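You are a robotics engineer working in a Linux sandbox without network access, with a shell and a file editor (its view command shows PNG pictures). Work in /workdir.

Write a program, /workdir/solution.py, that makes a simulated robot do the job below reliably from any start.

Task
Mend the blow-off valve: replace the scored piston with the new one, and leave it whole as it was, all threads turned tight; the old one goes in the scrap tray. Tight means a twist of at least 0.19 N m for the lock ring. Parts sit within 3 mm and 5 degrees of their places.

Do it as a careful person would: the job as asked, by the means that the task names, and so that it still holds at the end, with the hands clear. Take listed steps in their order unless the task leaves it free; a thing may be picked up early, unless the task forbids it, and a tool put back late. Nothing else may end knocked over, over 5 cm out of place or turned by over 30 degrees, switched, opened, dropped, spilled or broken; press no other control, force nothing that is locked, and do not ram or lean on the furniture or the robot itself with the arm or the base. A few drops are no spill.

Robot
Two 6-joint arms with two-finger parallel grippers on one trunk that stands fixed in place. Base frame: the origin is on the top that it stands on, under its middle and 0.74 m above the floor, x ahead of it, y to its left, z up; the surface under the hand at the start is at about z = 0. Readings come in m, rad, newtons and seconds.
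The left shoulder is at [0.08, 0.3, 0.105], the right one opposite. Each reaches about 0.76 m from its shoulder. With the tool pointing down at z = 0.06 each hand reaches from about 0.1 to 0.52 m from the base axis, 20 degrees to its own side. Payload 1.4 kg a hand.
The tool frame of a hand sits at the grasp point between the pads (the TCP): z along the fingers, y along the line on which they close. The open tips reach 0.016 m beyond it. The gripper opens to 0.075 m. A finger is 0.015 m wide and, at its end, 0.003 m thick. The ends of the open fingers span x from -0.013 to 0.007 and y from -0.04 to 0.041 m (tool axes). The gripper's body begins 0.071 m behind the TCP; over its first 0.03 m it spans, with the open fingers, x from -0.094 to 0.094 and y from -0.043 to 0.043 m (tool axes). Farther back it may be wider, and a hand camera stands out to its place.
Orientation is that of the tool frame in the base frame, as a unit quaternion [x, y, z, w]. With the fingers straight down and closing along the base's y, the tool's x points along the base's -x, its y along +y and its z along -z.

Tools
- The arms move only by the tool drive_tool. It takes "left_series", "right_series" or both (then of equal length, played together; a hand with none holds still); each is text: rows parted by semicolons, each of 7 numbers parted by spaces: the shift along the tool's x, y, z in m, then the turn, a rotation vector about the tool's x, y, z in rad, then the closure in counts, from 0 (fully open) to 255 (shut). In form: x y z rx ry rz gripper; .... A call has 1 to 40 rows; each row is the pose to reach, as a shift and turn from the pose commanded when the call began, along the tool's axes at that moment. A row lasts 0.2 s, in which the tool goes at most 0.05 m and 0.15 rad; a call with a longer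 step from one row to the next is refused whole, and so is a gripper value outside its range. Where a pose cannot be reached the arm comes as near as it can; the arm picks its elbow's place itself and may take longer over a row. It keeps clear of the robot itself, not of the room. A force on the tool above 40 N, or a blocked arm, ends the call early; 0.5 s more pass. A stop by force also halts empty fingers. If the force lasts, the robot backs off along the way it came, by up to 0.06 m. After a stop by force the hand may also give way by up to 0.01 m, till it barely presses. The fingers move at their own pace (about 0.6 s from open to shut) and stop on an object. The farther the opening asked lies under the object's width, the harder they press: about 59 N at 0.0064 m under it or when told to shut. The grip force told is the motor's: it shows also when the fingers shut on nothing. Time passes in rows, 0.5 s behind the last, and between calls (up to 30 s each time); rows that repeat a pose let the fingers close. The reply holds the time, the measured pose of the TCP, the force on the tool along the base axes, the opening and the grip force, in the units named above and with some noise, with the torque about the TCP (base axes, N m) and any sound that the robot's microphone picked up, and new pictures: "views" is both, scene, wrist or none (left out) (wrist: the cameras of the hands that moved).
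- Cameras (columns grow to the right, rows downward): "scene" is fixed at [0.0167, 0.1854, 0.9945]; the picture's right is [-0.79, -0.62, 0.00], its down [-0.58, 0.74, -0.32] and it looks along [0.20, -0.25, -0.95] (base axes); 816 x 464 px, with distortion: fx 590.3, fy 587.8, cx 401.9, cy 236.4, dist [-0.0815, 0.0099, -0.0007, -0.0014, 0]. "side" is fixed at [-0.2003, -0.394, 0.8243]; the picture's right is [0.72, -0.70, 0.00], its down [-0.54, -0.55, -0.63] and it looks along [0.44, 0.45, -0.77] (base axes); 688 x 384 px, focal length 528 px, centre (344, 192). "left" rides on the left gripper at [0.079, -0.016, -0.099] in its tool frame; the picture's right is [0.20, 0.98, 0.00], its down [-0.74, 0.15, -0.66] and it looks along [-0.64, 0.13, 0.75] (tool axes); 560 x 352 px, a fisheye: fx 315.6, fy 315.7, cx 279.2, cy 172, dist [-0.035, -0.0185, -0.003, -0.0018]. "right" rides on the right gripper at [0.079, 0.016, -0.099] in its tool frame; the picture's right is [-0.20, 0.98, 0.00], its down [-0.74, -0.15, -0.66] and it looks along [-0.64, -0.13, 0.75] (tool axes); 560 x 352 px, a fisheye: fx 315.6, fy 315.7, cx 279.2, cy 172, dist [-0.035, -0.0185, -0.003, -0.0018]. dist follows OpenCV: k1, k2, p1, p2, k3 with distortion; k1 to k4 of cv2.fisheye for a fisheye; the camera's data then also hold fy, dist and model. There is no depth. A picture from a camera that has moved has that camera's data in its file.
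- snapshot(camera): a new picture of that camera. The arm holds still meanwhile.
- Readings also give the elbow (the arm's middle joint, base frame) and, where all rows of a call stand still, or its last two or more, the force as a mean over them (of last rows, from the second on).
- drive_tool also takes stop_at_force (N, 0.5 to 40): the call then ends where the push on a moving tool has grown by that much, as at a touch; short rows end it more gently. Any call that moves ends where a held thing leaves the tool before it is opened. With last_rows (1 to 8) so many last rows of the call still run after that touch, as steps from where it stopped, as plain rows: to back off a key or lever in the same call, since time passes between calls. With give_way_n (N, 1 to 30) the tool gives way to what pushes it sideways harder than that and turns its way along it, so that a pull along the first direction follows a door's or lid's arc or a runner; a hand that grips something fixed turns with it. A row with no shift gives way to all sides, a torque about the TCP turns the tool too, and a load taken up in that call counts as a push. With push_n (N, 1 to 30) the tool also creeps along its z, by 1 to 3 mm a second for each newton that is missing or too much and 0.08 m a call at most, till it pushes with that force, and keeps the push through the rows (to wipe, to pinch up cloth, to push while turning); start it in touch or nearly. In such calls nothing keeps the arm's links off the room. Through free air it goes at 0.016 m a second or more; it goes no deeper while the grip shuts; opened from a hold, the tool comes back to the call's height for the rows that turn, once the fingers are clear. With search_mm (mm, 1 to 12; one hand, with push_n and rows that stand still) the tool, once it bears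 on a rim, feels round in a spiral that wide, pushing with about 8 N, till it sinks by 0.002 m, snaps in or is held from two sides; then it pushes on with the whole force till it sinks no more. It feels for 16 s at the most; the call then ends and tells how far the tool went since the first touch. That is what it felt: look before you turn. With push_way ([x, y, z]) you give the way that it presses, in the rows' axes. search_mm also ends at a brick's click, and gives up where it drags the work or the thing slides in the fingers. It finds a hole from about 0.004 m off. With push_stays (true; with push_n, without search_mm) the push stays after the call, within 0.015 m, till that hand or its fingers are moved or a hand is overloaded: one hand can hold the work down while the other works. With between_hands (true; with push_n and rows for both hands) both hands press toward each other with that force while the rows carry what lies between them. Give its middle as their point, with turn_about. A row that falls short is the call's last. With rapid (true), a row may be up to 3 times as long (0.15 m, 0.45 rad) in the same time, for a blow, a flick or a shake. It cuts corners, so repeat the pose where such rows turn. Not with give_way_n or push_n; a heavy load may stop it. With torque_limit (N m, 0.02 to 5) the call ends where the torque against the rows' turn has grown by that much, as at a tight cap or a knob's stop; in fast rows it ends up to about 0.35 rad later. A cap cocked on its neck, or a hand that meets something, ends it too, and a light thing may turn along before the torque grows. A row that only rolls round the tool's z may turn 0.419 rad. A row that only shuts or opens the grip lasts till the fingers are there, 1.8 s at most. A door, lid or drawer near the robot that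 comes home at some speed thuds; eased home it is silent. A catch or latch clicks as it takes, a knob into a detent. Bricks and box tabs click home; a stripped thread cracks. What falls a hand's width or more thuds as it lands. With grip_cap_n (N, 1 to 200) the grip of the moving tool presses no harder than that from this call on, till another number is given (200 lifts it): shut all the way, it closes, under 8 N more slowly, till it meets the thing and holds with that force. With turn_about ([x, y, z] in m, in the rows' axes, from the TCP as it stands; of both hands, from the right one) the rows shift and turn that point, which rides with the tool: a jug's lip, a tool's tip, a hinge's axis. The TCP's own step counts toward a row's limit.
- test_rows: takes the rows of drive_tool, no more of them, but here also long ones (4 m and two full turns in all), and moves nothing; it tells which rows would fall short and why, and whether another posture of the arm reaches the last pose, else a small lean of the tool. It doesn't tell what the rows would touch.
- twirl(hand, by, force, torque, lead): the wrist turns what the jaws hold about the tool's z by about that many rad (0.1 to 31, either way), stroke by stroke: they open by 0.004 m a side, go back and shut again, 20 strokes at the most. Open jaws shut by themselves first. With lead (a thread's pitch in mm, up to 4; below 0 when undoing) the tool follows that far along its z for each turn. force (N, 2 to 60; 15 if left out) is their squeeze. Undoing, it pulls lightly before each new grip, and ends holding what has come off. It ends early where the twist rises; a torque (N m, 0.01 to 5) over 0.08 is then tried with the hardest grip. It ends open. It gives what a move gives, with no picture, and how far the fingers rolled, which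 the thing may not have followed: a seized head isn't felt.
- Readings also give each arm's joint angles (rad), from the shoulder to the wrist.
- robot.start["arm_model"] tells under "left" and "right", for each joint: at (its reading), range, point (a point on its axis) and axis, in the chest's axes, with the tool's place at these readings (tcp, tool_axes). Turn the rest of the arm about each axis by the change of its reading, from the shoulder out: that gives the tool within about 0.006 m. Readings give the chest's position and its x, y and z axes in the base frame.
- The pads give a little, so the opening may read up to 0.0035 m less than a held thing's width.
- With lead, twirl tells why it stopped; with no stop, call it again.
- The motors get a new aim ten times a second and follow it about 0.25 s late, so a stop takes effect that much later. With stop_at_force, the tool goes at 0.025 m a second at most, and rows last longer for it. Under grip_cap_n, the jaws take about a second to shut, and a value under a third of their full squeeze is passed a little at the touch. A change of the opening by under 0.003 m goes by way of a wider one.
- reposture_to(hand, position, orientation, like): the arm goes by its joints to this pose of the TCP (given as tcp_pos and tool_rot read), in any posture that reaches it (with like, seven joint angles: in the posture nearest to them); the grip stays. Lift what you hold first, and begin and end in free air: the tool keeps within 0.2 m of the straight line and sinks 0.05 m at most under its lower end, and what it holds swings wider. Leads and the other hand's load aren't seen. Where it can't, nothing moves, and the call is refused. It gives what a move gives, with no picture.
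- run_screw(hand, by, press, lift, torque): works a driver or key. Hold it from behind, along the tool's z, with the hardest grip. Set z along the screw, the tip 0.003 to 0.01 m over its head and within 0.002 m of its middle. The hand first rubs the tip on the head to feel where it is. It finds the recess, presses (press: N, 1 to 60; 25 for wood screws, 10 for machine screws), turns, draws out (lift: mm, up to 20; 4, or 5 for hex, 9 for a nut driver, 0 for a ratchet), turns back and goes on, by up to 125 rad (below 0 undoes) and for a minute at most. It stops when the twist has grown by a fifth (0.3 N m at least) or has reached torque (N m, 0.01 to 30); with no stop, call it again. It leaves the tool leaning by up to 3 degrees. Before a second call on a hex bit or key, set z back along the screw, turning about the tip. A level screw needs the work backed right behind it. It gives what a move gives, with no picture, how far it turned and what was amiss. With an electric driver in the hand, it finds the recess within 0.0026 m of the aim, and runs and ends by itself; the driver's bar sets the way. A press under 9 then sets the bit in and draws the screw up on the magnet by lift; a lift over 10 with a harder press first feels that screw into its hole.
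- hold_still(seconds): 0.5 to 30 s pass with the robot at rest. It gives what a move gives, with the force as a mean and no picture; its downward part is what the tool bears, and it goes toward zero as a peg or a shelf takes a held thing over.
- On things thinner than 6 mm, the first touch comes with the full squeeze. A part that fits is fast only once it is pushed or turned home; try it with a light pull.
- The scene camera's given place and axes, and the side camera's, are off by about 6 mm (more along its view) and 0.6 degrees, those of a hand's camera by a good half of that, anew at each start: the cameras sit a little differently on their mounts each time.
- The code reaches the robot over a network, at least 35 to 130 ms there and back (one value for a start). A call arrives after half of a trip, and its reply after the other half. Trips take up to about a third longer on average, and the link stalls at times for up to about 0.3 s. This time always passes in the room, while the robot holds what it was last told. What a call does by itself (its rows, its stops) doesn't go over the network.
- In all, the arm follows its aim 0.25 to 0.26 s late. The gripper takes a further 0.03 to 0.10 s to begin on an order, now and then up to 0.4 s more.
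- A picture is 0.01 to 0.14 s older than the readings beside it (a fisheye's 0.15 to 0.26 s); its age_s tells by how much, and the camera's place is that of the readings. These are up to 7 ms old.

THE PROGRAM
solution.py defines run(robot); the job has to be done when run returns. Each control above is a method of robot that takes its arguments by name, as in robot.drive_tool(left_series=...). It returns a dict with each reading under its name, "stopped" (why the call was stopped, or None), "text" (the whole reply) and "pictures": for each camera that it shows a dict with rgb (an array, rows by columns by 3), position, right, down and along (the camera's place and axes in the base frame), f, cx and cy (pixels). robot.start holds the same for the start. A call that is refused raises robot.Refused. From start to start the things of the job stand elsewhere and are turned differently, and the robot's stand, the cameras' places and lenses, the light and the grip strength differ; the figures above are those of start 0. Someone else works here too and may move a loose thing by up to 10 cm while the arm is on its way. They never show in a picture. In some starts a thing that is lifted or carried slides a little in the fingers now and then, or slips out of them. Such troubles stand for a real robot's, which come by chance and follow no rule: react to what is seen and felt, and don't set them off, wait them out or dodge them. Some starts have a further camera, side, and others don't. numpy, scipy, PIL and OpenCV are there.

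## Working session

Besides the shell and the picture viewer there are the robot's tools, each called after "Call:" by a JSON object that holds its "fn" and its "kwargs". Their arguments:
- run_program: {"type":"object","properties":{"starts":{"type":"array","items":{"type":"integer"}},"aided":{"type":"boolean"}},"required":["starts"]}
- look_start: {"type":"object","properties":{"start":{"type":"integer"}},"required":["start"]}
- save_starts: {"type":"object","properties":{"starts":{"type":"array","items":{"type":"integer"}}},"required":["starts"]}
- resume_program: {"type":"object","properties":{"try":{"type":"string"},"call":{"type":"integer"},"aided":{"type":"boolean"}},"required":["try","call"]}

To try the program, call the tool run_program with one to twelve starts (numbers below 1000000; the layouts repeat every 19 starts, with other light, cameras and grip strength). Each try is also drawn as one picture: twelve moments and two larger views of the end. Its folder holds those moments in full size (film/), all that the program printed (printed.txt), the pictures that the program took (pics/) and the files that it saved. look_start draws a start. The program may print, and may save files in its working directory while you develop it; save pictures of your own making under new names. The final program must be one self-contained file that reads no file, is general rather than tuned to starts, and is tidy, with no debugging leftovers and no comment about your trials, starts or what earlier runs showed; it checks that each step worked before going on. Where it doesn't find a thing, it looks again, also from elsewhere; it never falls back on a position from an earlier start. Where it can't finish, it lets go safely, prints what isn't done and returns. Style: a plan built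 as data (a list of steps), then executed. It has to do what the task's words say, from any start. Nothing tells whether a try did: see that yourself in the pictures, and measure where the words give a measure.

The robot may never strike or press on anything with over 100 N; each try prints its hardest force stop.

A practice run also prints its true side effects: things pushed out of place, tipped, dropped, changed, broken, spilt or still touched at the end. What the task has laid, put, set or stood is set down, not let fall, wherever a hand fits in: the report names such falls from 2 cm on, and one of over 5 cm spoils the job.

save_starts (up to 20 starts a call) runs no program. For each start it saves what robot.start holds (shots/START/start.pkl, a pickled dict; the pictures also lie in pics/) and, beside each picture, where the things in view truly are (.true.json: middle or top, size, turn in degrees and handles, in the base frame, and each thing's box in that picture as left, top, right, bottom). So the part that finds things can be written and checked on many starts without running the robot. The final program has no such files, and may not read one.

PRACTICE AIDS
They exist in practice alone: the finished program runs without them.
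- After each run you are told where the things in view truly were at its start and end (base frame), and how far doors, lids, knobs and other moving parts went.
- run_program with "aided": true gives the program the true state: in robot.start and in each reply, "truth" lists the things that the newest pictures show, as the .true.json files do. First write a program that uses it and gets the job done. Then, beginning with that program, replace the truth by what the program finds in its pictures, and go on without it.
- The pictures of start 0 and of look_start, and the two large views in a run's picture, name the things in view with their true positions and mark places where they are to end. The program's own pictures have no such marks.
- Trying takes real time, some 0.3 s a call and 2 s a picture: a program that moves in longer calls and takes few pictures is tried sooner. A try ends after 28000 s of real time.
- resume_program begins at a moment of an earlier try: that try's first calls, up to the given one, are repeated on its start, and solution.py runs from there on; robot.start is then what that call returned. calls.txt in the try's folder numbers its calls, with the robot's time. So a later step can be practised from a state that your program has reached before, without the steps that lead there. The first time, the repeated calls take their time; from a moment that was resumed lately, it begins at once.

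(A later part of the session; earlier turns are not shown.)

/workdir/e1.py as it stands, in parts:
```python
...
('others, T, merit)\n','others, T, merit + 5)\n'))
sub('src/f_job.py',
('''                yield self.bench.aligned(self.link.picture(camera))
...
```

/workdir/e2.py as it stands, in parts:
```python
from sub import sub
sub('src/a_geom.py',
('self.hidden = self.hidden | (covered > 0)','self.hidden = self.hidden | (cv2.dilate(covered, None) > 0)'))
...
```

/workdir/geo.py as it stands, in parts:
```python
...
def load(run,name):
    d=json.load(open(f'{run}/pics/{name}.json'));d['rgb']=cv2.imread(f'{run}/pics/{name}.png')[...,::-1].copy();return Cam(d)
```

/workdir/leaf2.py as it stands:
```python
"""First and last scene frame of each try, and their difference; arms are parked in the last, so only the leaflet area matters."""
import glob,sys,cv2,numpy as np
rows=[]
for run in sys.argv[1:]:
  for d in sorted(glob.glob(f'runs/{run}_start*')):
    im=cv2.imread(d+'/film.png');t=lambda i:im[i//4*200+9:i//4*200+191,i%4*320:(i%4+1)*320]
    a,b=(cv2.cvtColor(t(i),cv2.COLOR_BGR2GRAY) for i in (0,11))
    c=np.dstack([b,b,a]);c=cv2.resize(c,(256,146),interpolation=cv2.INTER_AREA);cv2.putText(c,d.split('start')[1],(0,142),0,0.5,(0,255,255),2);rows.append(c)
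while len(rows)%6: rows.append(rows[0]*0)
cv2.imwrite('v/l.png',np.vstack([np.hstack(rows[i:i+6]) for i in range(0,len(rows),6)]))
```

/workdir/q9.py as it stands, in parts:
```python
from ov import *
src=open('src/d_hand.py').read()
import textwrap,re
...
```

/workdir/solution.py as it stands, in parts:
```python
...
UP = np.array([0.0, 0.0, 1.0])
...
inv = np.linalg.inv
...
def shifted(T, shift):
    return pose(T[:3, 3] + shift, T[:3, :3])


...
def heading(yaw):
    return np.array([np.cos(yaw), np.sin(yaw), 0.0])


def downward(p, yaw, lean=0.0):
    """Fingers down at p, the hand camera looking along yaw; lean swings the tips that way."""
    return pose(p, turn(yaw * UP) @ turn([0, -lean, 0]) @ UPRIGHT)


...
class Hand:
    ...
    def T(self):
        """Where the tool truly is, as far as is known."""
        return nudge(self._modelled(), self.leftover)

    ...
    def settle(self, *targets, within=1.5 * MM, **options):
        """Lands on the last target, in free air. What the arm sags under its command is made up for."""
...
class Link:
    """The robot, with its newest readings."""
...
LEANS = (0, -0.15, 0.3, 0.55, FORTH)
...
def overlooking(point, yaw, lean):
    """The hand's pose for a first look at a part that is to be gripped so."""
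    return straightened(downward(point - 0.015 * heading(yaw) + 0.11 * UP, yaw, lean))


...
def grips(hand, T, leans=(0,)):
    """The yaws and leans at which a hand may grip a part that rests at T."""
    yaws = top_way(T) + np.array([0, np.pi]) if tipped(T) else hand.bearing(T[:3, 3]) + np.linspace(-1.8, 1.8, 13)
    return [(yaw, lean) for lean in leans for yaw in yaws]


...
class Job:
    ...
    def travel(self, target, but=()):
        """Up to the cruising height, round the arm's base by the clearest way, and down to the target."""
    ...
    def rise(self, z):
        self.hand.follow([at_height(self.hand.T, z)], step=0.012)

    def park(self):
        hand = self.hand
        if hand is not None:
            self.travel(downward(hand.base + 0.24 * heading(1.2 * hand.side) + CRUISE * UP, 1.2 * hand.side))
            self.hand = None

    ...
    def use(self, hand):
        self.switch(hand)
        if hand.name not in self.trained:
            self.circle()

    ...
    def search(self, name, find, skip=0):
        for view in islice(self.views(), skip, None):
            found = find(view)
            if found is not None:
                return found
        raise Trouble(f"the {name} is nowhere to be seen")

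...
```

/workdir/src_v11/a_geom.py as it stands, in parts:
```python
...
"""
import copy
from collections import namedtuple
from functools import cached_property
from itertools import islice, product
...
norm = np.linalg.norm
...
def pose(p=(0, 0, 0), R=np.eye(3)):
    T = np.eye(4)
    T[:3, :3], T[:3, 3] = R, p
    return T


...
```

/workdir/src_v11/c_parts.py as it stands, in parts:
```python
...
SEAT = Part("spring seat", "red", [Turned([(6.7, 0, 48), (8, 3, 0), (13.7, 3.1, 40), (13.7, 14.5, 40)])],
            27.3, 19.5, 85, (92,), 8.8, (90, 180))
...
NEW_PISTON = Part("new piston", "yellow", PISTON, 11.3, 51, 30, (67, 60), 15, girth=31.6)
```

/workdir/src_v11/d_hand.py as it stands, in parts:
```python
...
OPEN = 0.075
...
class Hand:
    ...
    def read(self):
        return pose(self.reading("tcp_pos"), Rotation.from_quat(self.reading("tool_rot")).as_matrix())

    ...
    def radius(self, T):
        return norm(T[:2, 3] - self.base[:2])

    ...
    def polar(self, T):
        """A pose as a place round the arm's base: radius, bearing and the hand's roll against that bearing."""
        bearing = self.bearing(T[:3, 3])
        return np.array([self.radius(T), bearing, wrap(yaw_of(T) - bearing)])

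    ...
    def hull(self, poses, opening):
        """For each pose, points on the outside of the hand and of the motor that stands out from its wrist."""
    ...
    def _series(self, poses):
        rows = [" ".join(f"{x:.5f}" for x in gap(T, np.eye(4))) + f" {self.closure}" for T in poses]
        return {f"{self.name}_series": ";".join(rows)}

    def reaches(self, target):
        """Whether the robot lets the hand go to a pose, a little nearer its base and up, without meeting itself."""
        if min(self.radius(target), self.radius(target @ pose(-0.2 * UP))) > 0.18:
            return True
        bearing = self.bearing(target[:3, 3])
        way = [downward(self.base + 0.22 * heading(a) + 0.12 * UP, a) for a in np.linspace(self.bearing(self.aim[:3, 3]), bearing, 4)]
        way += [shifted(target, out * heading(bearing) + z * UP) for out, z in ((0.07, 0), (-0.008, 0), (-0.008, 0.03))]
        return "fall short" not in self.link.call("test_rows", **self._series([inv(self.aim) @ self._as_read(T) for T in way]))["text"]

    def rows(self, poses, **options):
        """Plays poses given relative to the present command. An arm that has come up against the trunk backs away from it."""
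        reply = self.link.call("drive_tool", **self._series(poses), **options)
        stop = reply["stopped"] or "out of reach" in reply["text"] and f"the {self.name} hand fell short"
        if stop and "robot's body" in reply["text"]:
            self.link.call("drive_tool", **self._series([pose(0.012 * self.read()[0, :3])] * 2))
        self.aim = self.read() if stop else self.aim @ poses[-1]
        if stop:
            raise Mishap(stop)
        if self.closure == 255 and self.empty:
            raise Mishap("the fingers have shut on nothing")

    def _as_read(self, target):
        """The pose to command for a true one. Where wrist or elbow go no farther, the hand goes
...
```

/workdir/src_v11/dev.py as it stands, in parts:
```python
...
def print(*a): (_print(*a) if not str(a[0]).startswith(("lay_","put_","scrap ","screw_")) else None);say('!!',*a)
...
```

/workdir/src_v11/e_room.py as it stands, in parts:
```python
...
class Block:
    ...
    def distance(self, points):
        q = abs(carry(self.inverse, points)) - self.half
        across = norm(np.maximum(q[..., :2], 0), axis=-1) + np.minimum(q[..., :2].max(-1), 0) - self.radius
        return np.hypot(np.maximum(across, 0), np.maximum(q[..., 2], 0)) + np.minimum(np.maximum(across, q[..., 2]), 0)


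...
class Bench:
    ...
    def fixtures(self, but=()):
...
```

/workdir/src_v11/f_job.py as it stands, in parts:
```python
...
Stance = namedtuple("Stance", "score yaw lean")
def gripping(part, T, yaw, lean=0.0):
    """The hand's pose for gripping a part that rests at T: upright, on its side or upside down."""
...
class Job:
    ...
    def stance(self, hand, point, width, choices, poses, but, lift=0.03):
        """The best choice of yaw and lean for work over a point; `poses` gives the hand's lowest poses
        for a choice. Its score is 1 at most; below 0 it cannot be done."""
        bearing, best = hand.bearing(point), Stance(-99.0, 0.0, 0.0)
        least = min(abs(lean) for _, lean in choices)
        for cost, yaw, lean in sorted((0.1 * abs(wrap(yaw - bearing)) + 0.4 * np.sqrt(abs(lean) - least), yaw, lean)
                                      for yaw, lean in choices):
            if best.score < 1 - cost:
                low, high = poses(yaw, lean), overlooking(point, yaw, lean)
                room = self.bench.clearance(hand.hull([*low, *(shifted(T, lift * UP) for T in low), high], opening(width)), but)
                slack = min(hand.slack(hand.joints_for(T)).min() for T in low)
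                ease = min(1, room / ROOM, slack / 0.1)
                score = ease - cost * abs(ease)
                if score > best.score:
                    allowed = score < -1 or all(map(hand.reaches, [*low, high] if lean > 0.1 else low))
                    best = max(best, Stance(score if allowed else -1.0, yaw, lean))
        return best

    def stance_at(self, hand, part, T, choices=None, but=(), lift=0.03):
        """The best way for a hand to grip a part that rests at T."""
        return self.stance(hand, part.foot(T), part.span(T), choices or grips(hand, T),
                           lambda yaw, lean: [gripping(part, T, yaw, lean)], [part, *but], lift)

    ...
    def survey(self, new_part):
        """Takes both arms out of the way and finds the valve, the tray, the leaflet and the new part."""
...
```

```bash
cd /workdir; cp final_v6.py solution.py; python3 leaf2.py 051
```

```text
(no output)
```

View /workdir/v/l.png

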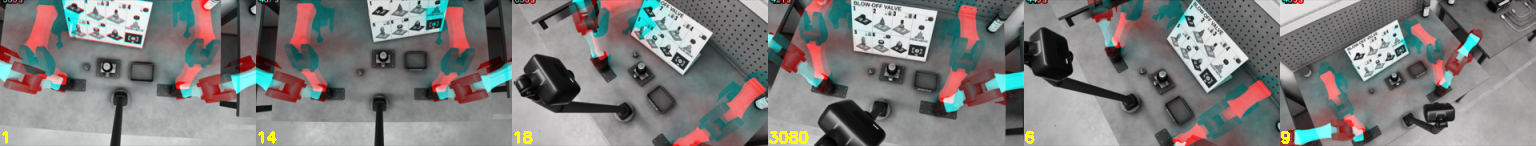

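```bash
cd /workdir; cat > q44.py <<'EOF'
from ov import *
import re
def job(n):
    st=pickle.load(open(f'shots/{n}/start.pkl','rb'))
    class R:
        start=st;Refused=KeyError
        def snapshot(s,camera): return {'pictures':{camera:st['pictures'][camera]}}
        def drive_tool(s,**k): return {'stopped':None,'text':''}
        test_rows=drive_tool
    j=Job(R());j.survey(NEW_PISTON);return j
for n in 1,3080,18,14,9,6:
    j=job(next(m for m in range(5000,5057) if m%19==n%19));b=j.bench
    for l in open(f'runs/051_start{n}/printed.txt'):
        m=re.match(r'(\w+) \[(.*)\]',l)
        if not m: continue
        h=j.hands[m[1]=='right'];o=j.hands[m[1]!='right'];p=np.r_[[float(x) for x in m[2].split()],0]
        s=j.stance_at(h,SEAT,pose(p));T=gripping(SEAT,pose(p),s.yaw,s.lean);P=h.hull([T],OPEN)[0];d=norm((P-o.base)[:,:2],axis=1)
        print(n,m[1][0],p[:2],'FAIL' if 'MISHAP' in l else 'ok  ','sc %.2f'%s.score,h.polar(T),'other %.0f at z %.0f'%(d.min()*1e3,P[d.argmin(),2]*1e3),'foot,mast',np.array([k.distance(P).min()*1e3 for k in b.fixtures()[:2]]).round())
EOF
python3 q44.py | sort -k3.1 | awk '{print}' | cut -c1-120 | (grep FAIL; true); python3 q44.py | grep ok | awk '{for(i=1;i<=NF;i++) if($i=="other" && $(i+1)<170) print}' | cut -c1-120
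```

```text
1 l [ 0.02 -0.17] FAIL sc 0.02 [ 0.47 -1.65 -1.8 ] other 84 at z 180 foot,mast [36. 59.]
3080 l [ 0.03 -0.16] FAIL sc 0.36 [ 0.46 -1.63 -0.6 ] other 41 at z 180 foot,mast [42. 58.]
9 l [ 0.04 -0.09] FAIL sc 0.41 [ 0.39 -1.62 -0.3 ] other 77 at z 179 foot,mast [9. 9.]
1 l [ 0.04 -0.1 ] FAIL sc 0.71 [ 0.4  -1.62  1.2 ] other 81 at z 180 foot,mast [16. 30.]
1 l [ 0.05 -0.14] FAIL sc 0.88 [ 0.44 -1.59 -1.2 ] other 61 at z 180 foot,mast [29. 55.]
18 l [ 0.09 -0.14] FAIL sc 0.85 [ 0.44 -1.51  1.5 ] other 89 at z 180 foot,mast [56. 84.]
3080 l [ 0.1  -0.15] FAIL sc 0.69 [ 0.45 -1.49  1.5 ] other 91 at z 180 foot,mast [70. 97.]
9 r [-0.  -0.1] FAIL sc -0.01 [ 0.21  1.87 -1.81] other 294 at z 180 foot,mast [-13.   7.]
14 l [-0.01 -0.1 ] FAIL sc 0.24 [ 0.41 -1.74 -0.9 ] other 133 at z 180 foot,mast [-0. 18.]
1 l [-0.01 -0.12] FAIL sc 0.91 [ 0.42 -1.73 -0.9 ] other 119 at z 180 foot,mast [14. 34.]
14 r [0.02 0.11] FAIL sc 0.83 [0.41 1.67 0.6 ] other 83 at z 180 foot,mast [13. 22.]
1 r [0.02 0.14] FAIL sc 0.94 [0.44 1.66 0.6 ] other 62 at z 180 foot,mast [29. 40.]
14 r [0.05 0.11] FAIL sc 0.92 [0.41 1.59 0.6 ] other 63 at z 179 foot,mast [12. 36.]
1 r [0.06 0.13] FAIL sc 0.68 [ 0.43  1.57 -0.9 ] other 51 at z 180 foot,mast [28. 33.]
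14 r [0.08 0.15] FAIL sc 0.67 [ 0.45  1.53 -1.5 ] other 72 at z 180 foot,mast [58. 84.]
1 r [0.03 0.09] ok   sc 0.23 [0.39 1.65 0.3 ] other 81 at z 179 foot,mast [10.  5.]
3080 r [0.03 0.09] ok   sc 0.29 [ 0.39  1.65 -1.2 ] other 87 at z 180 foot,mast [ 4. 24.]
3080 r [0.08 0.08] ok   sc 0.85 [ 0.38  1.52 -1.5 ] other 135 at z 180 foot,mast [21. 42.]
3080 r [0.07 0.09] ok   sc 0.85 [ 0.39  1.55 -1.5 ] other 120 at z 180 foot,mast [15. 48.]
3080 l [ 0.07 -0.06] ok   sc 0.47 [ 0.36 -1.55  1.5 ] other 148 at z 180 foot,mast [10. 21.]
3080 l [ 0.07 -0.09] ok   sc 0.85 [ 0.39 -1.55  1.5 ] other 120 at z 180 foot,mast [15. 48.]
18 r [0.03 0.09] ok   sc 0.29 [ 0.39  1.65 -1.2 ] other 87 at z 180 foot,mast [ 4. 24.]
18 r [0.   0.09] ok   sc 0.15 [0.39 1.72 0.6 ] other 117 at z 179 foot,mast [3. 3.]
18 r [0.03 0.09] ok   sc 0.29 [ 0.39  1.65 -1.2 ] other 87 at z 180 foot,mast [ 4. 24.]
18 l [ 0.06 -0.1 ] ok   sc 0.96 [ 0.4  -1.57 -0.3 ] other 56 at z 180 foot,mast [19. 25.]
14 r [0.03 0.09] ok   sc 0.29 [ 0.39  1.65 -1.2 ] other 87 at z 180 foot,mast [ 4. 24.]
14 l [ 0.1  -0.07] ok   sc 1.00 [ 0.37 -1.46  0.  ] other 97 at z 180 foot,mast [23. 31.]
9 r [0.03 0.09] ok   sc 0.29 [ 0.39  1.65 -1.2 ] other 87 at z 180 foot,mast [ 4. 24.]
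9 r [0.09 0.06] ok   sc 0.85 [ 0.36  1.49 -1.5 ] other 159 at z 180 foot,mast [25. 25.]
9 l [ 0.09 -0.06] ok   sc 0.85 [ 0.36 -1.49  1.5 ] other 159 at z 180 foot,mast [25. 25.]
6 r [0.03 0.09] ok   sc 0.29 [ 0.39  1.65 -1.2 ] other 87 at z 180 foot,mast [ 4. 24.]
6 r [0.1  0.07] ok   sc 0.68 [0.37 1.46 0.6 ] other 91 at z 180 foot,mast [ 5. 37.]
6 l [ 0.08 -0.06] ok   sc 0.80 [ 0.36 -1.52  1.5 ] other 154 at z 180 foot,mast [18. 22.]
6 l [ 0.02 -0.17] ok   sc 0.02 [ 0.47 -1.65 -1.8 ] other 84 at z 179 foot,mast [36. 59.]
6 l [ 0.01 -0.1 ] ok   sc 0.45 [ 0.4  -1.69 -0.6 ] other 99 at z 180 foot,mast [ 8. 10.]
```

```bash
cd /workdir; cat > exp22.py <<'EOF'

np.set_printoptions(precision=2, suppress=True, linewidth=250)
_call = Link.call
def call(s, name, **k):
    r = _call(s, name, **k)
    if name == 'drive_tool' and 'out of reach' in r['text']:
        n = next(iter(k)).split('_')[0]
        print('   ', [l[56:] for l in r['text'].split('\n') if 'reach' in l], next(iter(k.values())).count(';') + 1, r[n + '_joint angles'], r[n + '_tcp_pos'], r[n + '_elbow'])
    return r
Link.call = call
def run(robot):
    j = Job(robot); j.survey(NEW_PISTON); b = j.bench
    for h, ps in zip(j.hands, ([(.04, -.1), (.05, -.14), (-.01, -.12)], [(.06, .13), (.02, .14), (.05, .11)])):
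        j.use(h)
        for p in ps:
            p = np.r_[p, 0]; s = j.stance_at(h, SEAT, pose(p)); print(h.name, p, round(s.score, 2), round(s.yaw, 2))
            try:
                j.travel(overlooking(p, s.yaw, s.lean)); h.settle(gripping(SEAT, pose(p), s.yaw, s.lean), step=.012); j.rise(h.T[2, 3] + .025)
            except Mishap as m: print('    MISHAP')
    j.park()
EOF
cat final_v6.py exp22.py > solution.py
```

```text
(no output)
```

Call:
{"fn": "run_program", "kwargs": {"starts": [1], "aided": true}}

```text
start 1: the program ran to its end; ended at 154 s after 53 calls; force stops 0; side effects: none; picture: runs/052_start1/film.png
truly, at the start (base frame, m): new piston middle [0.161, 0.202, 0.027], turned 36.0 degrees; valve dome middle [0.165, 0.08, 0.088], turned -90.0 degrees; lock ring middle [0.165, 0.08, 0.062], turned -90.0 degrees; scrap top [0.15, -0.11, 0.004], turned -90.0 degrees; leaflet middle [0.405, 0.095, 0.133], turned -95.0 degrees; aerosol can middle [0.58, -0.48, 0.098], turned -76.0 degrees; scrap tray middle [0.15, -0.11, 0.015], turned -90.0 degrees; sealed tub middle [0.58, 0.63, 0.025], turned -104.0 degrees
truly, at the end (base frame, m): new piston middle [0.161, 0.202, 0.027], turned 36.0 degrees; valve dome middle [0.165, 0.08, 0.088], turned -90.0 degrees; lock ring middle [0.165, 0.08, 0.062], turned -90.0 degrees; scrap top [0.15, -0.11, 0.004], turned -90.0 degrees; aerosol can middle [0.58, -0.48, 0.098], turned -76.0 degrees; scrap tray middle [0.15, -0.11, 0.015], turned -90.0 degrees
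left [ 0.04 -0.1   0.  ] 0.7 -0.42
left [ 0.05 -0.14  0.  ] 0.88 -2.79
    [": row 5 (row 5: the arm would meet the robot's body; short by 0.01 m and 0.0 rad)"] 13 [1.693, 0.742, 0.0, 1.012, 1.234, 1.583, -1.056] [0.0432, -0.1668, 0.0735] [0.0358, 0.1031, 0.3]
    MISHAP
left [-0.01 -0.12  0.  ] 0.91 -2.64
    [": row 8 (row 8: the arm would meet the robot's body; short by 0.007 m and 0.0 rad)"] 13 [1.827, 0.789, 0.0, 1.063, 1.159, 1.574, -0.766] [-0.0266, -0.1522, 0.039] [0.0071, 0.1002, 0.2909]
    MISHAP
right [0.06 0.13 0.  ] 0.68 0.67
    ["n: row 8 (row 8: the arm would meet the robot's body; short by 0.013 m and 0.0 rad)"] 13 [1.499, 0.74, 0.0, 1.136, 1.243, 1.55, 0.892] [0.0535, 0.129, 0.0432] [0.074, -0.1021, 0.2999]
    MISHAP
right [0.02 0.14 0.  ] 0.94 2.26
    ["n: row 8 (row 8: the arm would meet the robot's body; short by 0.014 m and 0.017 rad)"] 13 [1.705, 0.833, 0.0, 0.948, 1.323, 1.557, -0.503] [0.0197, 0.1366, 0.0487] [0.031, -0.0868, 0.2832]
    ["n: row 1 (row 1: the arm would meet the robot's body; short by 0.012 m and 0.0 rad)"] 2 [1.705, 0.833, 0.0, 0.948, 1.323, 1.555, -0.503] [0.0199, 0.1368, 0.0489] [0.031, -0.0868, 0.2832]
    MISHAP
right [0.05 0.11 0.  ] 0.92 2.2
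```

```bash
cd /workdir; python3 - <<'EOF'
s=open('src/d_hand.py').read()
i=s.index('    def reaches(self');k=s.index('    def rows(self')
s=s[:i]+'''    def reaches(self, target):
        """Whether the robot lets the hand go to a pose, and a little farther, without meeting itself.
        That is in doubt close to the arm's own base, and across the trunk toward the other one."""
        bearing = self.bearing(target[:3, 3])
        if min(self.radius(target), self.radius(target @ pose(-0.2 * UP))) < 0.18:
            swing, steps, refusal = bearing, ((0.07, 0), (-0.008, 0), (-0.008, 0.03)), "fall short"
        elif bearing * self.side < -1.35:
            swing, steps, refusal = -self.side, ((0, 0.08), (0.008, -0.005)), "robot's body"
        else:
            return True
        way = [downward(self.base + 0.22 * heading(a) + 0.12 * UP, a) for a in np.linspace(self.bearing(self.aim[:3, 3]), swing, 4)]
        way += [shifted(target, out * heading(bearing) + z * UP) for out, z in steps]
        return refusal not in self.link.call("test_rows", **self._series([inv(self.aim) @ self._as_read(T) for T in way]))["text"]

'''+s[k:]
open('src/d_hand.py','w').write(s)
s=open('exp22.py').read()
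s=s.replace("            try:\n","            print('    best hand', [(g.name, round(j.stance_at(g, SEAT, pose(p), grips(g, pose(p), LEANS)).score, 2)) for g in j.hands])\n            if s.score < .05: continue\n            try:\n")
s=s.replace("[(.04, -.1), (.05, -.14), (-.01, -.12)], [(.06, .13), (.02, .14), (.05, .11)]","[(.04, -.1), (.05, -.14), (-.01, -.12), (.1, -.15), (.04, -.09)], [(.06, .13), (.02, .14), (.05, .11), (.08, .15), (.032, .092)]")
open('exp22.py','w').write(s)
EOF
sh fin.sh; cp solution.py final_v6.py; cat final_v6.py exp22.py > solution.py
```

```text
(no output)
```

Call:
{"fn": "run_program", "kwargs": {"starts": [1,14,3080], "aided": true}}

```text
start 1: the program ran to its end; ended at 202 s after 771 calls; force stops 0; side effects: none; picture: runs/053_start1/film.png
truly, at the start (base frame, m): new piston middle [0.161, 0.202, 0.027], turned 36.0 degrees; valve dome middle [0.165, 0.08, 0.088], turned -90.0 degrees; lock ring middle [0.165, 0.08, 0.062], turned -90.0 degrees; scrap top [0.15, -0.11, 0.004], turned -90.0 degrees; leaflet middle [0.405, 0.095, 0.133], turned -95.0 degrees; aerosol can middle [0.58, -0.48, 0.098], turned -76.0 degrees; scrap tray middle [0.15, -0.11, 0.015], turned -90.0 degrees; sealed tub middle [0.58, 0.63, 0.025], turned -104.0 degrees
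truly, at the end (base frame, m): new piston middle [0.161, 0.202, 0.027], turned 36.0 degrees; valve dome middle [0.165, 0.08, 0.088], turned -90.0 degrees; lock ring middle [0.165, 0.08, 0.062], turned -90.0 degrees; scrap top [0.15, -0.11, 0.004], turned -90.0 degrees; aerosol can middle [0.58, -0.48, 0.098], turned -76.0 degrees; scrap tray middle [0.15, -0.11, 0.015], turned -90.0 degrees
left [ 0.04 -0.1   0.  ] 0.21 -2.82
    best hand [('left', np.float64(0.25)), ('right', np.float64(0.51))]
left [ 0.05 -0.14  0.  ] -1.0 0.21
    best hand [('left', -1.0), ('right', -1.0)]
left [-0.01 -0.12  0.  ] -1.0 0.06
    best hand [('left', -1.0), ('right', np.float64(0.53))]
left [ 0.1  -0.15  0.  ] -1.0 0.32
    best hand [('left', -1.0), ('right', np.float64(-0.56))]
left [ 0.04 -0.09  0.  ] -1.0 0.18
    best hand [('left', -1.0), ('right', np.float64(0.29))]
right [0.06 0.13 0.  ] 0.19 1.87
    best hand [('left', -1.0), ('right', np.float64(0.72))]
right [0.02 0.14 0.  ] -1.0 3.46
    best hand [('left', -1.0), ('right', -1.0)]
right [0.05 0.11 0.  ] -1.0 3.4
    best hand [('left', np.float64(0.45)), ('right', -1.0)]
right [0.08 0.15 0.  ] -1.0 3.33
    best hand [('left', -1.0), ('right', -1.0)]
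right [0.03 0.09 0.  ] -1.0 3.14
    best hand [('left', np.float64(0.05)), ('right', -1.0)]

start 14: the program ran to its end; ended at 177 s after 811 calls; force stops 0; side effects: none; picture: runs/053_start14/film.png
truly, at the start (base frame, m): new piston middle [0.182, 0.112, 0.027], turned -13.0 degrees; valve dome middle [0.265, -0.02, 0.088], turned -90.0 degrees; lock ring middle [0.265, -0.02, 0.062], turned -90.0 degrees; scrap top [0.25, -0.21, 0.004], turned -90.0 degrees; leaflet middle [0.498, -0.154, 0.133], turned -80.0 degrees; scrap tray middle [0.25, -0.21, 0.015], turned -90.0 degrees; sealed tub middle [0.68, 0.53, 0.025], turned -104.0 degrees; aerosol can middle [0.68, -0.58, 0.098], turned -76.0 degrees
truly, at the end (base frame, m): new piston middle [0.182, 0.112, 0.027], turned -13.0 degrees; valve dome middle [0.265, -0.02, 0.088], turned -90.0 degrees; lock ring middle [0.265, -0.02, 0.062], turned -90.0 degrees; scrap top [0.25, -0.21, 0.004], turned -90.0 degrees; scrap tray middle [0.25, -0.21, 0.015], turned -90.0 degrees
left [ 0.04 -0.1   0.  ] 0.82 -0.42
    best hand [('left', np.float64(0.82)), ('right', np.float64(0.51))]
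left [ 0.05 -0.14  0.  ] -1.0 0.21
    best hand [('left', -1.0), ('right', -1.0)]
left [-0.01 -0.12  0.  ] -1.0 0.06
    best hand [('left', -1.0), ('right', np.float64(0.53))]
left [ 0.1  -0.15  0.  ] -1.0 0.32
    best hand [('left', -1.0), ('right', -1.0)]
left [ 0.04 -0.09  0.  ] -1.0 0.18
    best hand [('left', -1.0), ('right', np.float64(0.29))]
right [0.06 0.13 0.  ] 0.88 0.37
    best hand [('left', -1.0), ('right', np.float64(0.88))]
right [0.02 0.14 0.  ] 0.88 2.86
    best hand [('left', -1.0), ('right', np.float64(0.88))]
right [0.05 0.11 0.  ] -1.0 3.39
    best hand [('left', np.float64(0.82)), ('right', -1.0)]
right [0.08 0.15 0.  ] -1.0 3.33
    best hand [('left', -1.0), ('right', -1.0)]
right [0.03 0.09 0.  ] -1.0 3.14
    best hand [('left', np.float64(0.13)), ('right', -1.0)]

start 3080: the program ran to its end; ended at 222 s after 822 calls; force stops 0; side effects: none; picture: runs/053_start3080/film.png
truly, at the start (base frame, m): new piston middle [0.199, 0.097, 0.027], turned -77.0 degrees; valve dome middle [0.215, -0.02, 0.088], turned -90.0 degrees; lock ring middle [0.215, -0.02, 0.062], turned -90.0 degrees; scrap top [0.2, -0.21, 0.004], turned -90.0 degrees; scrap tray middle [0.2, -0.21, 0.015], turned -90.0 degrees; leaflet middle [0.412, 0.019, 0.133], turned -89.0 degrees; aerosol can middle [0.63, -0.58, 0.098], turned -76.0 degrees
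truly, at the end (base frame, m): new piston middle [0.199, 0.097, 0.027], turned -77.0 degrees; valve dome middle [0.215, -0.02, 0.088], turned -90.0 degrees; lock ring middle [0.215, -0.02, 0.062], turned -90.0 degrees; scrap top [0.2, -0.21, 0.004], turned -90.0 degrees; scrap tray middle [0.2, -0.21, 0.015], turned -90.0 degrees
left [ 0.04 -0.1   0.  ] 0.58 -1.92
    best hand [('left', np.float64(0.58)), ('right', np.float64(0.51))]
left [ 0.05 -0.14  0.  ] -1.0 0.21
    best hand [('left', -1.0), ('right', -1.0)]
left [-0.01 -0.12  0.  ] -1.0 0.06
    best hand [('left', -1.0), ('right', np.float64(0.53))]
left [ 0.1  -0.15  0.  ] -1.0 0.32
    best hand [('left', -1.0), ('right', np.float64(0.28))]
left [ 0.04 -0.09  0.  ] -1.0 0.18
    best hand [('left', -1.0), ('right', np.float64(0.29))]
right [0.06 0.13 0.  ] -0.01 1.57
    best hand [('left', -1.0), ('right', np.float64(0.72))]
right [0.02 0.14 0.  ] 0.8 3.46
    best hand [('left', -1.0), ('right', np.float64(0.8))]
right [0.05 0.11 0.  ] -1.0 3.39
    best hand [('left', np.float64(0.82)), ('right', -1.0)]
right [0.08 0.15 0.  ] -1.0 3.33
    best hand [('left', -1.0), ('right', -1.0)]
right [0.03 0.09 0.  ] -1.0 3.14
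    best hand [('left', np.float64(0.28)), ('right', -1.0)]
```

```bash
cd /workdir; python3 - <<'EOF'
s=open('src/d_hand.py').read()
i=s.index('        bearing = self.bearing(target[:3, 3])\n        if min(self.radius(target)');k=s.index('    def rows(self')
s=s[:i]+'''        bearing = self.bearing(target[:3, 3])
        out = heading(bearing)
        if min(self.radius(target), self.radius(target @ pose(-0.2 * UP))) < 0.18:
            swing, shifts, refusal = bearing, (0.07 * out, -0.008 * out, 0.03 * UP - 0.008 * out), "fall short"
        elif bearing * self.side < -1.35:
            swing, shifts, refusal = -0.6 * self.side, ([0.14, 0.04 * self.side, 0.04], 0.04 * UP, 0.003 * out), "robot's body"
        else:
            return True
        way = [downward(self.base + 0.22 * heading(a) + 0.12 * UP, a) for a in np.linspace(self.bearing(self.aim[:3, 3]), swing, 4)]
        way += [shifted(target, shift) for shift in shifts]
        return refusal not in self.link.call("test_rows", **self._series([inv(self.aim) @ self._as_read(T) for T in way]))["text"]

'''+s[k:]
open('src/d_hand.py','w').write(s)
s=open('src/f_job.py').read();a='Stance(score if allowed else -1.0, yaw, lean)';assert a in s
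open('src/f_job.py','w').write(s.replace(a,'Stance(score if allowed else score / 100 - 1, yaw, lean)'))
s=open('exp22.py').read()
s=s.replace("            print('    best hand', [(g.name, round(j.stance_at(g, SEAT, pose(p), grips(g, pose(p), LEANS)).score, 2)) for g in j.hands])\n            if s.score < .05: continue\n","            if s.score < .05: print('    ', set(why))\n            why.clear()\n")
s=s.replace("    return r\nLink.call","    if name == 'test_rows' and 'fall short' in r['text']: why.append(r['text'].split('(')[1][:30])\n    return r\nwhy = []\nLink.call")
s=s.replace(", r[n + '_joint angles'], r[n + '_tcp_pos'], r[n + '_elbow'])",")")
open('exp22.py','w').write(s)
EOF
sh fin.sh; cp solution.py final_v6.py; cat final_v6.py exp22.py > solution.py
```

```text
(no output)
```

Call:
{"fn": "run_program", "kwargs": {"starts": [1,3080], "aided": true}}

```text
start 1: the program ran to its end; ended at 204 s after 154 calls; force stops 0; side effects: none; picture: runs/054_start1/film.png
truly, at the start (base frame, m): new piston middle [0.161, 0.202, 0.027], turned 36.0 degrees; valve dome middle [0.165, 0.08, 0.088], turned -90.0 degrees; lock ring middle [0.165, 0.08, 0.062], turned -90.0 degrees; scrap top [0.15, -0.11, 0.004], turned -90.0 degrees; leaflet middle [0.405, 0.095, 0.133], turned -95.0 degrees; aerosol can middle [0.58, -0.48, 0.098], turned -76.0 degrees; scrap tray middle [0.15, -0.11, 0.015], turned -90.0 degrees; sealed tub middle [0.58, 0.63, 0.025], turned -104.0 degrees
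truly, at the end (base frame, m): new piston middle [0.161, 0.202, 0.027], turned 36.0 degrees; valve dome middle [0.165, 0.08, 0.088], turned -90.0 degrees; lock ring middle [0.165, 0.08, 0.062], turned -90.0 degrees; scrap top [0.15, -0.11, 0.004], turned -90.0 degrees; aerosol can middle [0.58, -0.48, 0.098], turned -76.0 degrees; scrap tray middle [0.15, -0.11, 0.015], turned -90.0 degrees
left [ 0.04 -0.1   0.  ] 0.7 -0.42
    [": row 9 (row 9: the arm would meet the robot's body; short by 0.004 m and 0.017 rad)"] 13
    [": row 1 (row 1: the arm would meet the robot's body; short by 0.012 m and 0.0 rad)"] 2
    MISHAP
left [ 0.05 -0.14  0.  ] -0.99 -2.79
     {'row 1: the arm would meet the '}
    [": row 5 (row 5: the arm would meet the robot's body; short by 0.009 m and 0.0 rad)"] 13
    [": row 1 (row 1: the arm would meet the robot's body; short by 0.011 m and 0.0 rad)"] 2
    MISHAP
left [-0.01 -0.12  0.  ] -0.99 -2.64
     {'row 1: the arm would meet the '}
    [": row 8 (row 8: the arm would meet the robot's body; short by 0.012 m and 0.0 rad)"] 13
    MISHAP
left [ 0.1  -0.15  0.  ] -1.0 -2.98
     {'row 1: the arm would meet the '}
    [": row 5 (row 5: the arm would meet the robot's body; short by 0.005 m and 0.0 rad)"] 13
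    MISHAP
left [ 0.04 -0.09  0.  ] 0.41 -1.92
right [0.06 0.13 0.  ] 0.29 3.37
right [0.02 0.14 0.  ] -0.99 2.26
     {'row 1: the arm would meet the '}
    ["n: row 8 (row 8: the arm would meet the robot's body; short by 0.01 m and 0.017 rad)"] 13
    ["n: row 1 (row 1: the arm would meet the robot's body; short by 0.012 m and 0.0 rad)"] 2
    MISHAP
right [0.05 0.11 0.  ] -0.99 2.2
     {'row 1: the arm would meet the '}
right [0.08 0.15 0.  ] -0.99 3.33
     {'row 1: the arm would meet the '}
    ["n: row 5 (row 5: the arm would meet the robot's body; short by 0.015 m and 0.0 rad)"] 13
    MISHAP
right [0.03 0.09 0.  ] 0.27 1.94

start 3080: the program ran to its end; ended at 209 s after 164 calls; force stops 0; side effects: none; picture: runs/054_start3080/film.png
truly, at the start (base frame, m): new piston middle [0.199, 0.097, 0.027], turned -77.0 degrees; valve dome middle [0.215, -0.02, 0.088], turned -90.0 degrees; lock ring middle [0.215, -0.02, 0.062], turned -90.0 degrees; scrap top [0.2, -0.21, 0.004], turned -90.0 degrees; scrap tray middle [0.2, -0.21, 0.015], turned -90.0 degrees; leaflet middle [0.412, 0.019, 0.133], turned -89.0 degrees; aerosol can middle [0.63, -0.58, 0.098], turned -76.0 degrees
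truly, at the end (base frame, m): new piston middle [0.199, 0.097, 0.027], turned -77.0 degrees; valve dome middle [0.215, -0.02, 0.088], turned -90.0 degrees; lock ring middle [0.215, -0.02, 0.062], turned -90.0 degrees; scrap top [0.2, -0.21, 0.004], turned -90.0 degrees; scrap tray middle [0.2, -0.21, 0.015], turned -90.0 degrees
left [ 0.04 -0.1   0.  ] 0.82 -0.42
left [ 0.05 -0.14  0.  ] -0.99 -2.79
     {'row 1: the arm would meet the '}
    [": row 4 (row 4: the arm would meet the robot's body; short by 0.004 m and 0.0 rad)"] 13
    MISHAP
left [-0.01 -0.12  0.  ] -0.99 -2.64
     {'row 1: the arm would meet the '}
    [": row 9 (row 9: the arm would meet the robot's body; short by 0.004 m and 0.035 rad)"] 13
    MISHAP
left [ 0.1  -0.15  0.  ] -0.99 0.02
     {'row 1: the arm would meet the '}
    [": row 5 (row 5: the arm would meet the robot's body; short by 0.011 m and 0.0 rad)"] 13
    MISHAP
left [ 0.04 -0.09  0.  ] 0.41 -1.92
right [0.06 0.13 0.  ] 0.85 3.07
    ["n: row 2 (row 2: the arm would meet the robot's body; short by 0.003 m and 0.035 rad)"] 6
    MISHAP
right [0.02 0.14 0.  ] -0.99 2.26
     {'row 1: the arm would meet the '}
    ["n: row 7 (row 7: the arm would meet the robot's body; short by 0.011 m and 0.017 rad)"] 13
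    ["n: row 1 (row 1: the arm would meet the robot's body; short by 0.011 m and 0.0 rad)"] 2
    MISHAP
right [0.05 0.11 0.  ] -0.99 2.19
     {'row 1: the arm would meet the '}
    ["n: row 9 (row 9: the arm would meet the robot's body; short by 0.003 m and 0.035 rad)"] 13
    MISHAP
right [0.08 0.15 0.  ] -0.99 0.03
     {'row 1: the arm would meet the '}
    ["n: row 4 (row 4: the arm would meet the robot's body; short by 0.01 m and 0.0 rad)"] 13
    MISHAP
right [0.03 0.09 0.  ] 0.39 0.44
```

```bash
cd /workdir; python3 - <<'EOF'
s=open('src/d_hand.py').read()
i=s.index('        bearing = self.bearing(target[:3, 3])\n        out = heading');k=s.index('    def rows(self')
s=s[:i]+'''        bearing = self.bearing(target[:3, 3])
        out = heading(bearing)
        if min(self.radius(target), self.radius(target @ pose(-0.2 * UP))) < 0.18:
            swing, shifts, refusal = bearing, (0.07 * out, -0.008 * out, 0.03 * UP - 0.008 * out), "fall short"
        elif bearing * self.side < -1.35:
            swing, shifts, refusal = -0.6 * self.side, ([0.14, 0.04 * self.side, 0.04], 0.04 * UP, 0.01 * out), r"7 \\(row.*robot's body"
        else:
            return True
        bearings = np.linspace(np.clip(self.bearing(self.aim[:3, 3]), -1.2, 1.2), swing, 4)
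        way = [downward(self.base + 0.22 * heading(a) + 0.12 * UP, a) for a in bearings] + [shifted(target, shift) for shift in shifts]
        return not re.search(refusal, self.link.call("test_rows", **self._series([inv(self.aim) @ self._as_read(T) for T in way]))["text"])

'''+s[k:]
open('src/d_hand.py','w').write(s)
s=open('src/a_geom.py').read();open('src/a_geom.py','w').write(s.replace('import copy\n','import copy\nimport re\n'))
s=open('exp22.py').read()
s=s.replace("r['text'].split('(')[1][:30]","r['text'].split('short:')[1][:70].replace('the arm would meet', '')")
s=s.replace("if s.score < .05: print('    ', set(why))","print('    ', set(why))")
open('exp22.py','w').write(s)
EOF
grep -n "\bre\b" src/[a-z]_*.py | head; sh fin.sh; cp solution.py final_v6.py; cat final_v6.py exp22.py > solution.py
```

```text
src/a_geom.py:8:import re
src/d_hand.py:210:        return not re.search(refusal, self.link.call("test_rows", **self._series([inv(self.aim) @ self._as_read(T) for T in way]))["text"])
```

Call:
{"fn": "run_program", "kwargs": {"starts": [1,3080], "aided": true}}

```text
start 1: the program ran to its end; ended at 216 s after 140 calls; force stops 0; side effects: none; picture: runs/055_start1/film.png
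truly, at the start (base frame, m): new piston middle [0.161, 0.202, 0.027], turned 36.0 degrees; valve dome middle [0.165, 0.08, 0.088], turned -90.0 degrees; lock ring middle [0.165, 0.08, 0.062], turned -90.0 degrees; scrap top [0.15, -0.11, 0.004], turned -90.0 degrees; leaflet middle [0.405, 0.095, 0.133], turned -95.0 degrees; aerosol can middle [0.58, -0.48, 0.098], turned -76.0 degrees; scrap tray middle [0.15, -0.11, 0.015], turned -90.0 degrees; sealed tub middle [0.58, 0.63, 0.025], turned -104.0 degrees
truly, at the end (base frame, m): new piston middle [0.161, 0.202, 0.027], turned 36.0 degrees; valve dome middle [0.165, 0.08, 0.088], turned -90.0 degrees; lock ring middle [0.165, 0.08, 0.062], turned -90.0 degrees; scrap top [0.15, -0.11, 0.004], turned -90.0 degrees; scrap tray middle [0.15, -0.11, 0.015], turned -90.0 degrees; aerosol can middle [0.58, -0.48, 0.098], turned -76.0 degrees
 the robot's body; short by 0.005 m a"}
left [ 0.05 -0.14  0.  ] -0.99 -2.79
     {" row 1, 2, 3, 4, 5, 7 (row 1:  the robot's body; sho", " row 1, 2, 3, 4, 5, 6, 7 (row 1:  the robot's body; "}
    [": row 5 (row 5: the arm would meet the robot's body; short by 0.008 m and 0.0 rad)"] 13
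    MISHAP
left [-0.01 -0.12  0.  ] 0.76 -0.54
     {" row 7 (row 7:  the robot's body; short by 0.014 m a", " row 7 (row 7:  the robot's body; short by 0.023 m a", " row 7 (row 7:  the robot's body; short by 0.006 m a", " row 7 (row 7:  the robot's body; short by 0.018 m a", " row 7 (row 7:  the robot's body; short by 0.032 m a"}
left [ 0.1  -0.15  0.  ] -1.0 -2.98
     {" row 1, 2, 3, 4, 5, 6, 7 (row 1:  the robot's body; "}
    [": row 5 (row 5: the arm would meet the robot's body; short by 0.007 m and 0.0 rad)"] 13
    MISHAP
left [ 0.04 -0.09  0.  ] 0.41 -1.92
     set()
right [0.06 0.13 0.  ] 0.19 1.87
     {" row 7 (row 7:  the robot's body; short by 0.023 m a", " row 7 (row 7:  the robot's body; short by 0.021 m a", " row 7 (row 7:  the robot's body; short by 0.008 m a", " row 7 (row 7:  the robot's body; short by 0.01 m an", " row 7 (row 7:  the robot's body; short by 0.012 m a"}
right [0.02 0.14 0.  ] 0.8 3.46
     {" row 7 (row 7:  the robot's body; short by 0.013 m a", " row 7 (row 7:  the robot's body; short by 0.023 m a", ' row 7 (row 7:  the other arm; short by 0.011 m and ', " row 7 (row 7:  the robot's body; short by 0.008 m a", " row 7 (row 7:  the robot's body; short by 0.019 m a", " row 7 (row 7:  the robot's body; short by 0.028 m a", " row 7 (row 7:  the robot's body; short by 0.007 m a", " row 7 (row 7:  the robot's body; short by 0.015 m a", " row 7 (row 7:  the robot's body; short by 0.02 m an", " row 7 (row 7:  the robot's body; short by 0.027 m a"}
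right [0.05 0.11 0.  ] 0.92 2.2
     {" row 1, 2, 3, 4, 5 (row 1:  the robot's body; short "}
right [0.08 0.15 0.  ] -0.08 1.23
     {" row 6, 7 (row 6:  the robot's body; short by 0.012 ", " row 6, 7 (row 6:  the robot's body; short by 0.004 ", ' row 7 (row 7:  the other arm; short by 0.03 m and 0', " row 7 (row 7:  the robot's body; short by 0.039 m a", ' row 7 (row 7:  the other arm; short by 0.035 m and '}
    ["n: row 7 (row 7: the arm would meet the robot's body; short by 0.012 m and 0.017 rad)"] 13
    ["n: row 1 (row 1: the arm would meet the robot's body; short by 0.011 m and 0.0 rad)"] 2
    MISHAP
right [0.03 0.09 0.  ] 0.27 1.94
     {" row 7 (row 7:  the robot's body; short by 0.014 m a"}

start 3080: the program ran to its end; ended at 225 s after 155 calls; force stops 0; side effects: none; picture: runs/055_start3080/film.png
truly, at the start (base frame, m): new piston middle [0.199, 0.097, 0.027], turned -77.0 degrees; valve dome middle [0.215, -0.02, 0.088], turned -90.0 degrees; lock ring middle [0.215, -0.02, 0.062], turned -90.0 degrees; scrap top [0.2, -0.21, 0.004], turned -90.0 degrees; scrap tray middle [0.2, -0.21, 0.015], turned -90.0 degrees; leaflet middle [0.412, 0.019, 0.133], turned -89.0 degrees; aerosol can middle [0.63, -0.58, 0.098], turned -76.0 degrees
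truly, at the end (base frame, m): new piston middle [0.199, 0.097, 0.027], turned -77.0 degrees; valve dome middle [0.215, -0.02, 0.088], turned -90.0 degrees; lock ring middle [0.215, -0.02, 0.062], turned -90.0 degrees; scrap top [0.2, -0.21, 0.004], turned -90.0 degrees; scrap tray middle [0.2, -0.21, 0.015], turned -90.0 degrees
3
    MISHAP
left [-0.01 -0.12  0.  ] 0.91 -2.64
     {" row 7 (row 7:  the robot's body; short by 0.005 m a"}
    [": row 9 (row 9: the arm would meet the robot's body; short by 0.004 m and 0.035 rad)"] 13
    MISHAP
left [ 0.1  -0.15  0.  ] 0.45 0.32
     {" row 1, 2, 3, 4, 5, 7 (row 1:  the robot's body; sho", " row 1, 2, 3, 4, 5 (row 1:  the robot's body; short ", " row 1, 2, 3, 4, 5, 6, 7 (row 1:  the robot's body; "}
    [": row 5 (row 5: the arm would meet the robot's body; short by 0.013 m and 0.0 rad)"] 13
    MISHAP
left [ 0.04 -0.09  0.  ] 0.41 -1.92
     set()
right [0.06 0.13 0.  ] 0.19 1.87
     {" row 7 (row 7:  the robot's body; short by 0.029 m a", " row 7 (row 7:  the robot's body; short by 0.011 m a", " row 7 (row 7:  the robot's body; short by 0.027 m a", " row 7 (row 7:  the robot's body; short by 0.015 m a", " row 7 (row 7:  the robot's body; short by 0.018 m a", " row 7 (row 7:  the robot's body; short by 0.005 m a", " row 7 (row 7:  the robot's body; short by 0.023 m a", " row 7 (row 7:  the robot's body; short by 0.021 m a", " row 7 (row 7:  the robot's body; short by 0.019 m a"}
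    ["n: row 9 (row 9: the arm would meet the robot's body; short by 0.004 m and 0.035 rad)"] 13
    MISHAP
right [0.02 0.14 0.  ] 0.8 3.46
     {" row 7 (row 7:  the robot's body; short by 0.026 m a", " row 7 (row 7:  the robot's body; short by 0.035 m a", " row 7 (row 7:  the robot's body; short by 0.016 m a", " row 7 (row 7:  the robot's body; short by 0.033 m a", " row 7 (row 7:  the robot's body; short by 0.014 m a", " row 7 (row 7:  the robot's body; short by 0.018 m a", " row 7 (row 7:  the robot's body; short by 0.02 m an", " row 7 (row 7:  the robot's body; short by 0.03 m an", " row 7 (row 7:  the robot's body; short by 0.028 m a", ' row 7 (row 7:  the other arm; short by 0.007 m and ', " row 7 (row 7:  the robot's body; short by 0.021 m a"}
right [0.05 0.11 0.  ] 0.83 0.09
     {" row 1, 2, 3, 4, 5, 7 (row 1:  the robot's body; sho", " row 1, 2, 3, 4, 5 (row 1:  the robot's body; short "}
right [0.08 0.15 0.  ] -0.99 0.03
     {" row 1, 2, 3, 4, 7 (row 1:  the robot's body; short ", " row 1, 2, 3, 4, 5, 6, 7 (row 1:  the robot's body; ", " row 1, 2, 3, 4, 6, 7 (row 1:  the robot's body; sho", " row 1, 2, 3, 4, 5, 7 (row 1:  the robot's body; sho"}
    ["n: row 4 (row 4: the arm would meet the robot's body; short by 0.012 m and 0.0 rad)"] 13
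    MISHAP
right [0.03 0.09 0.  ] 0.39 0.44
     {" row 7 (row 7:  the robot's body; short by 0.01 m an"}
```

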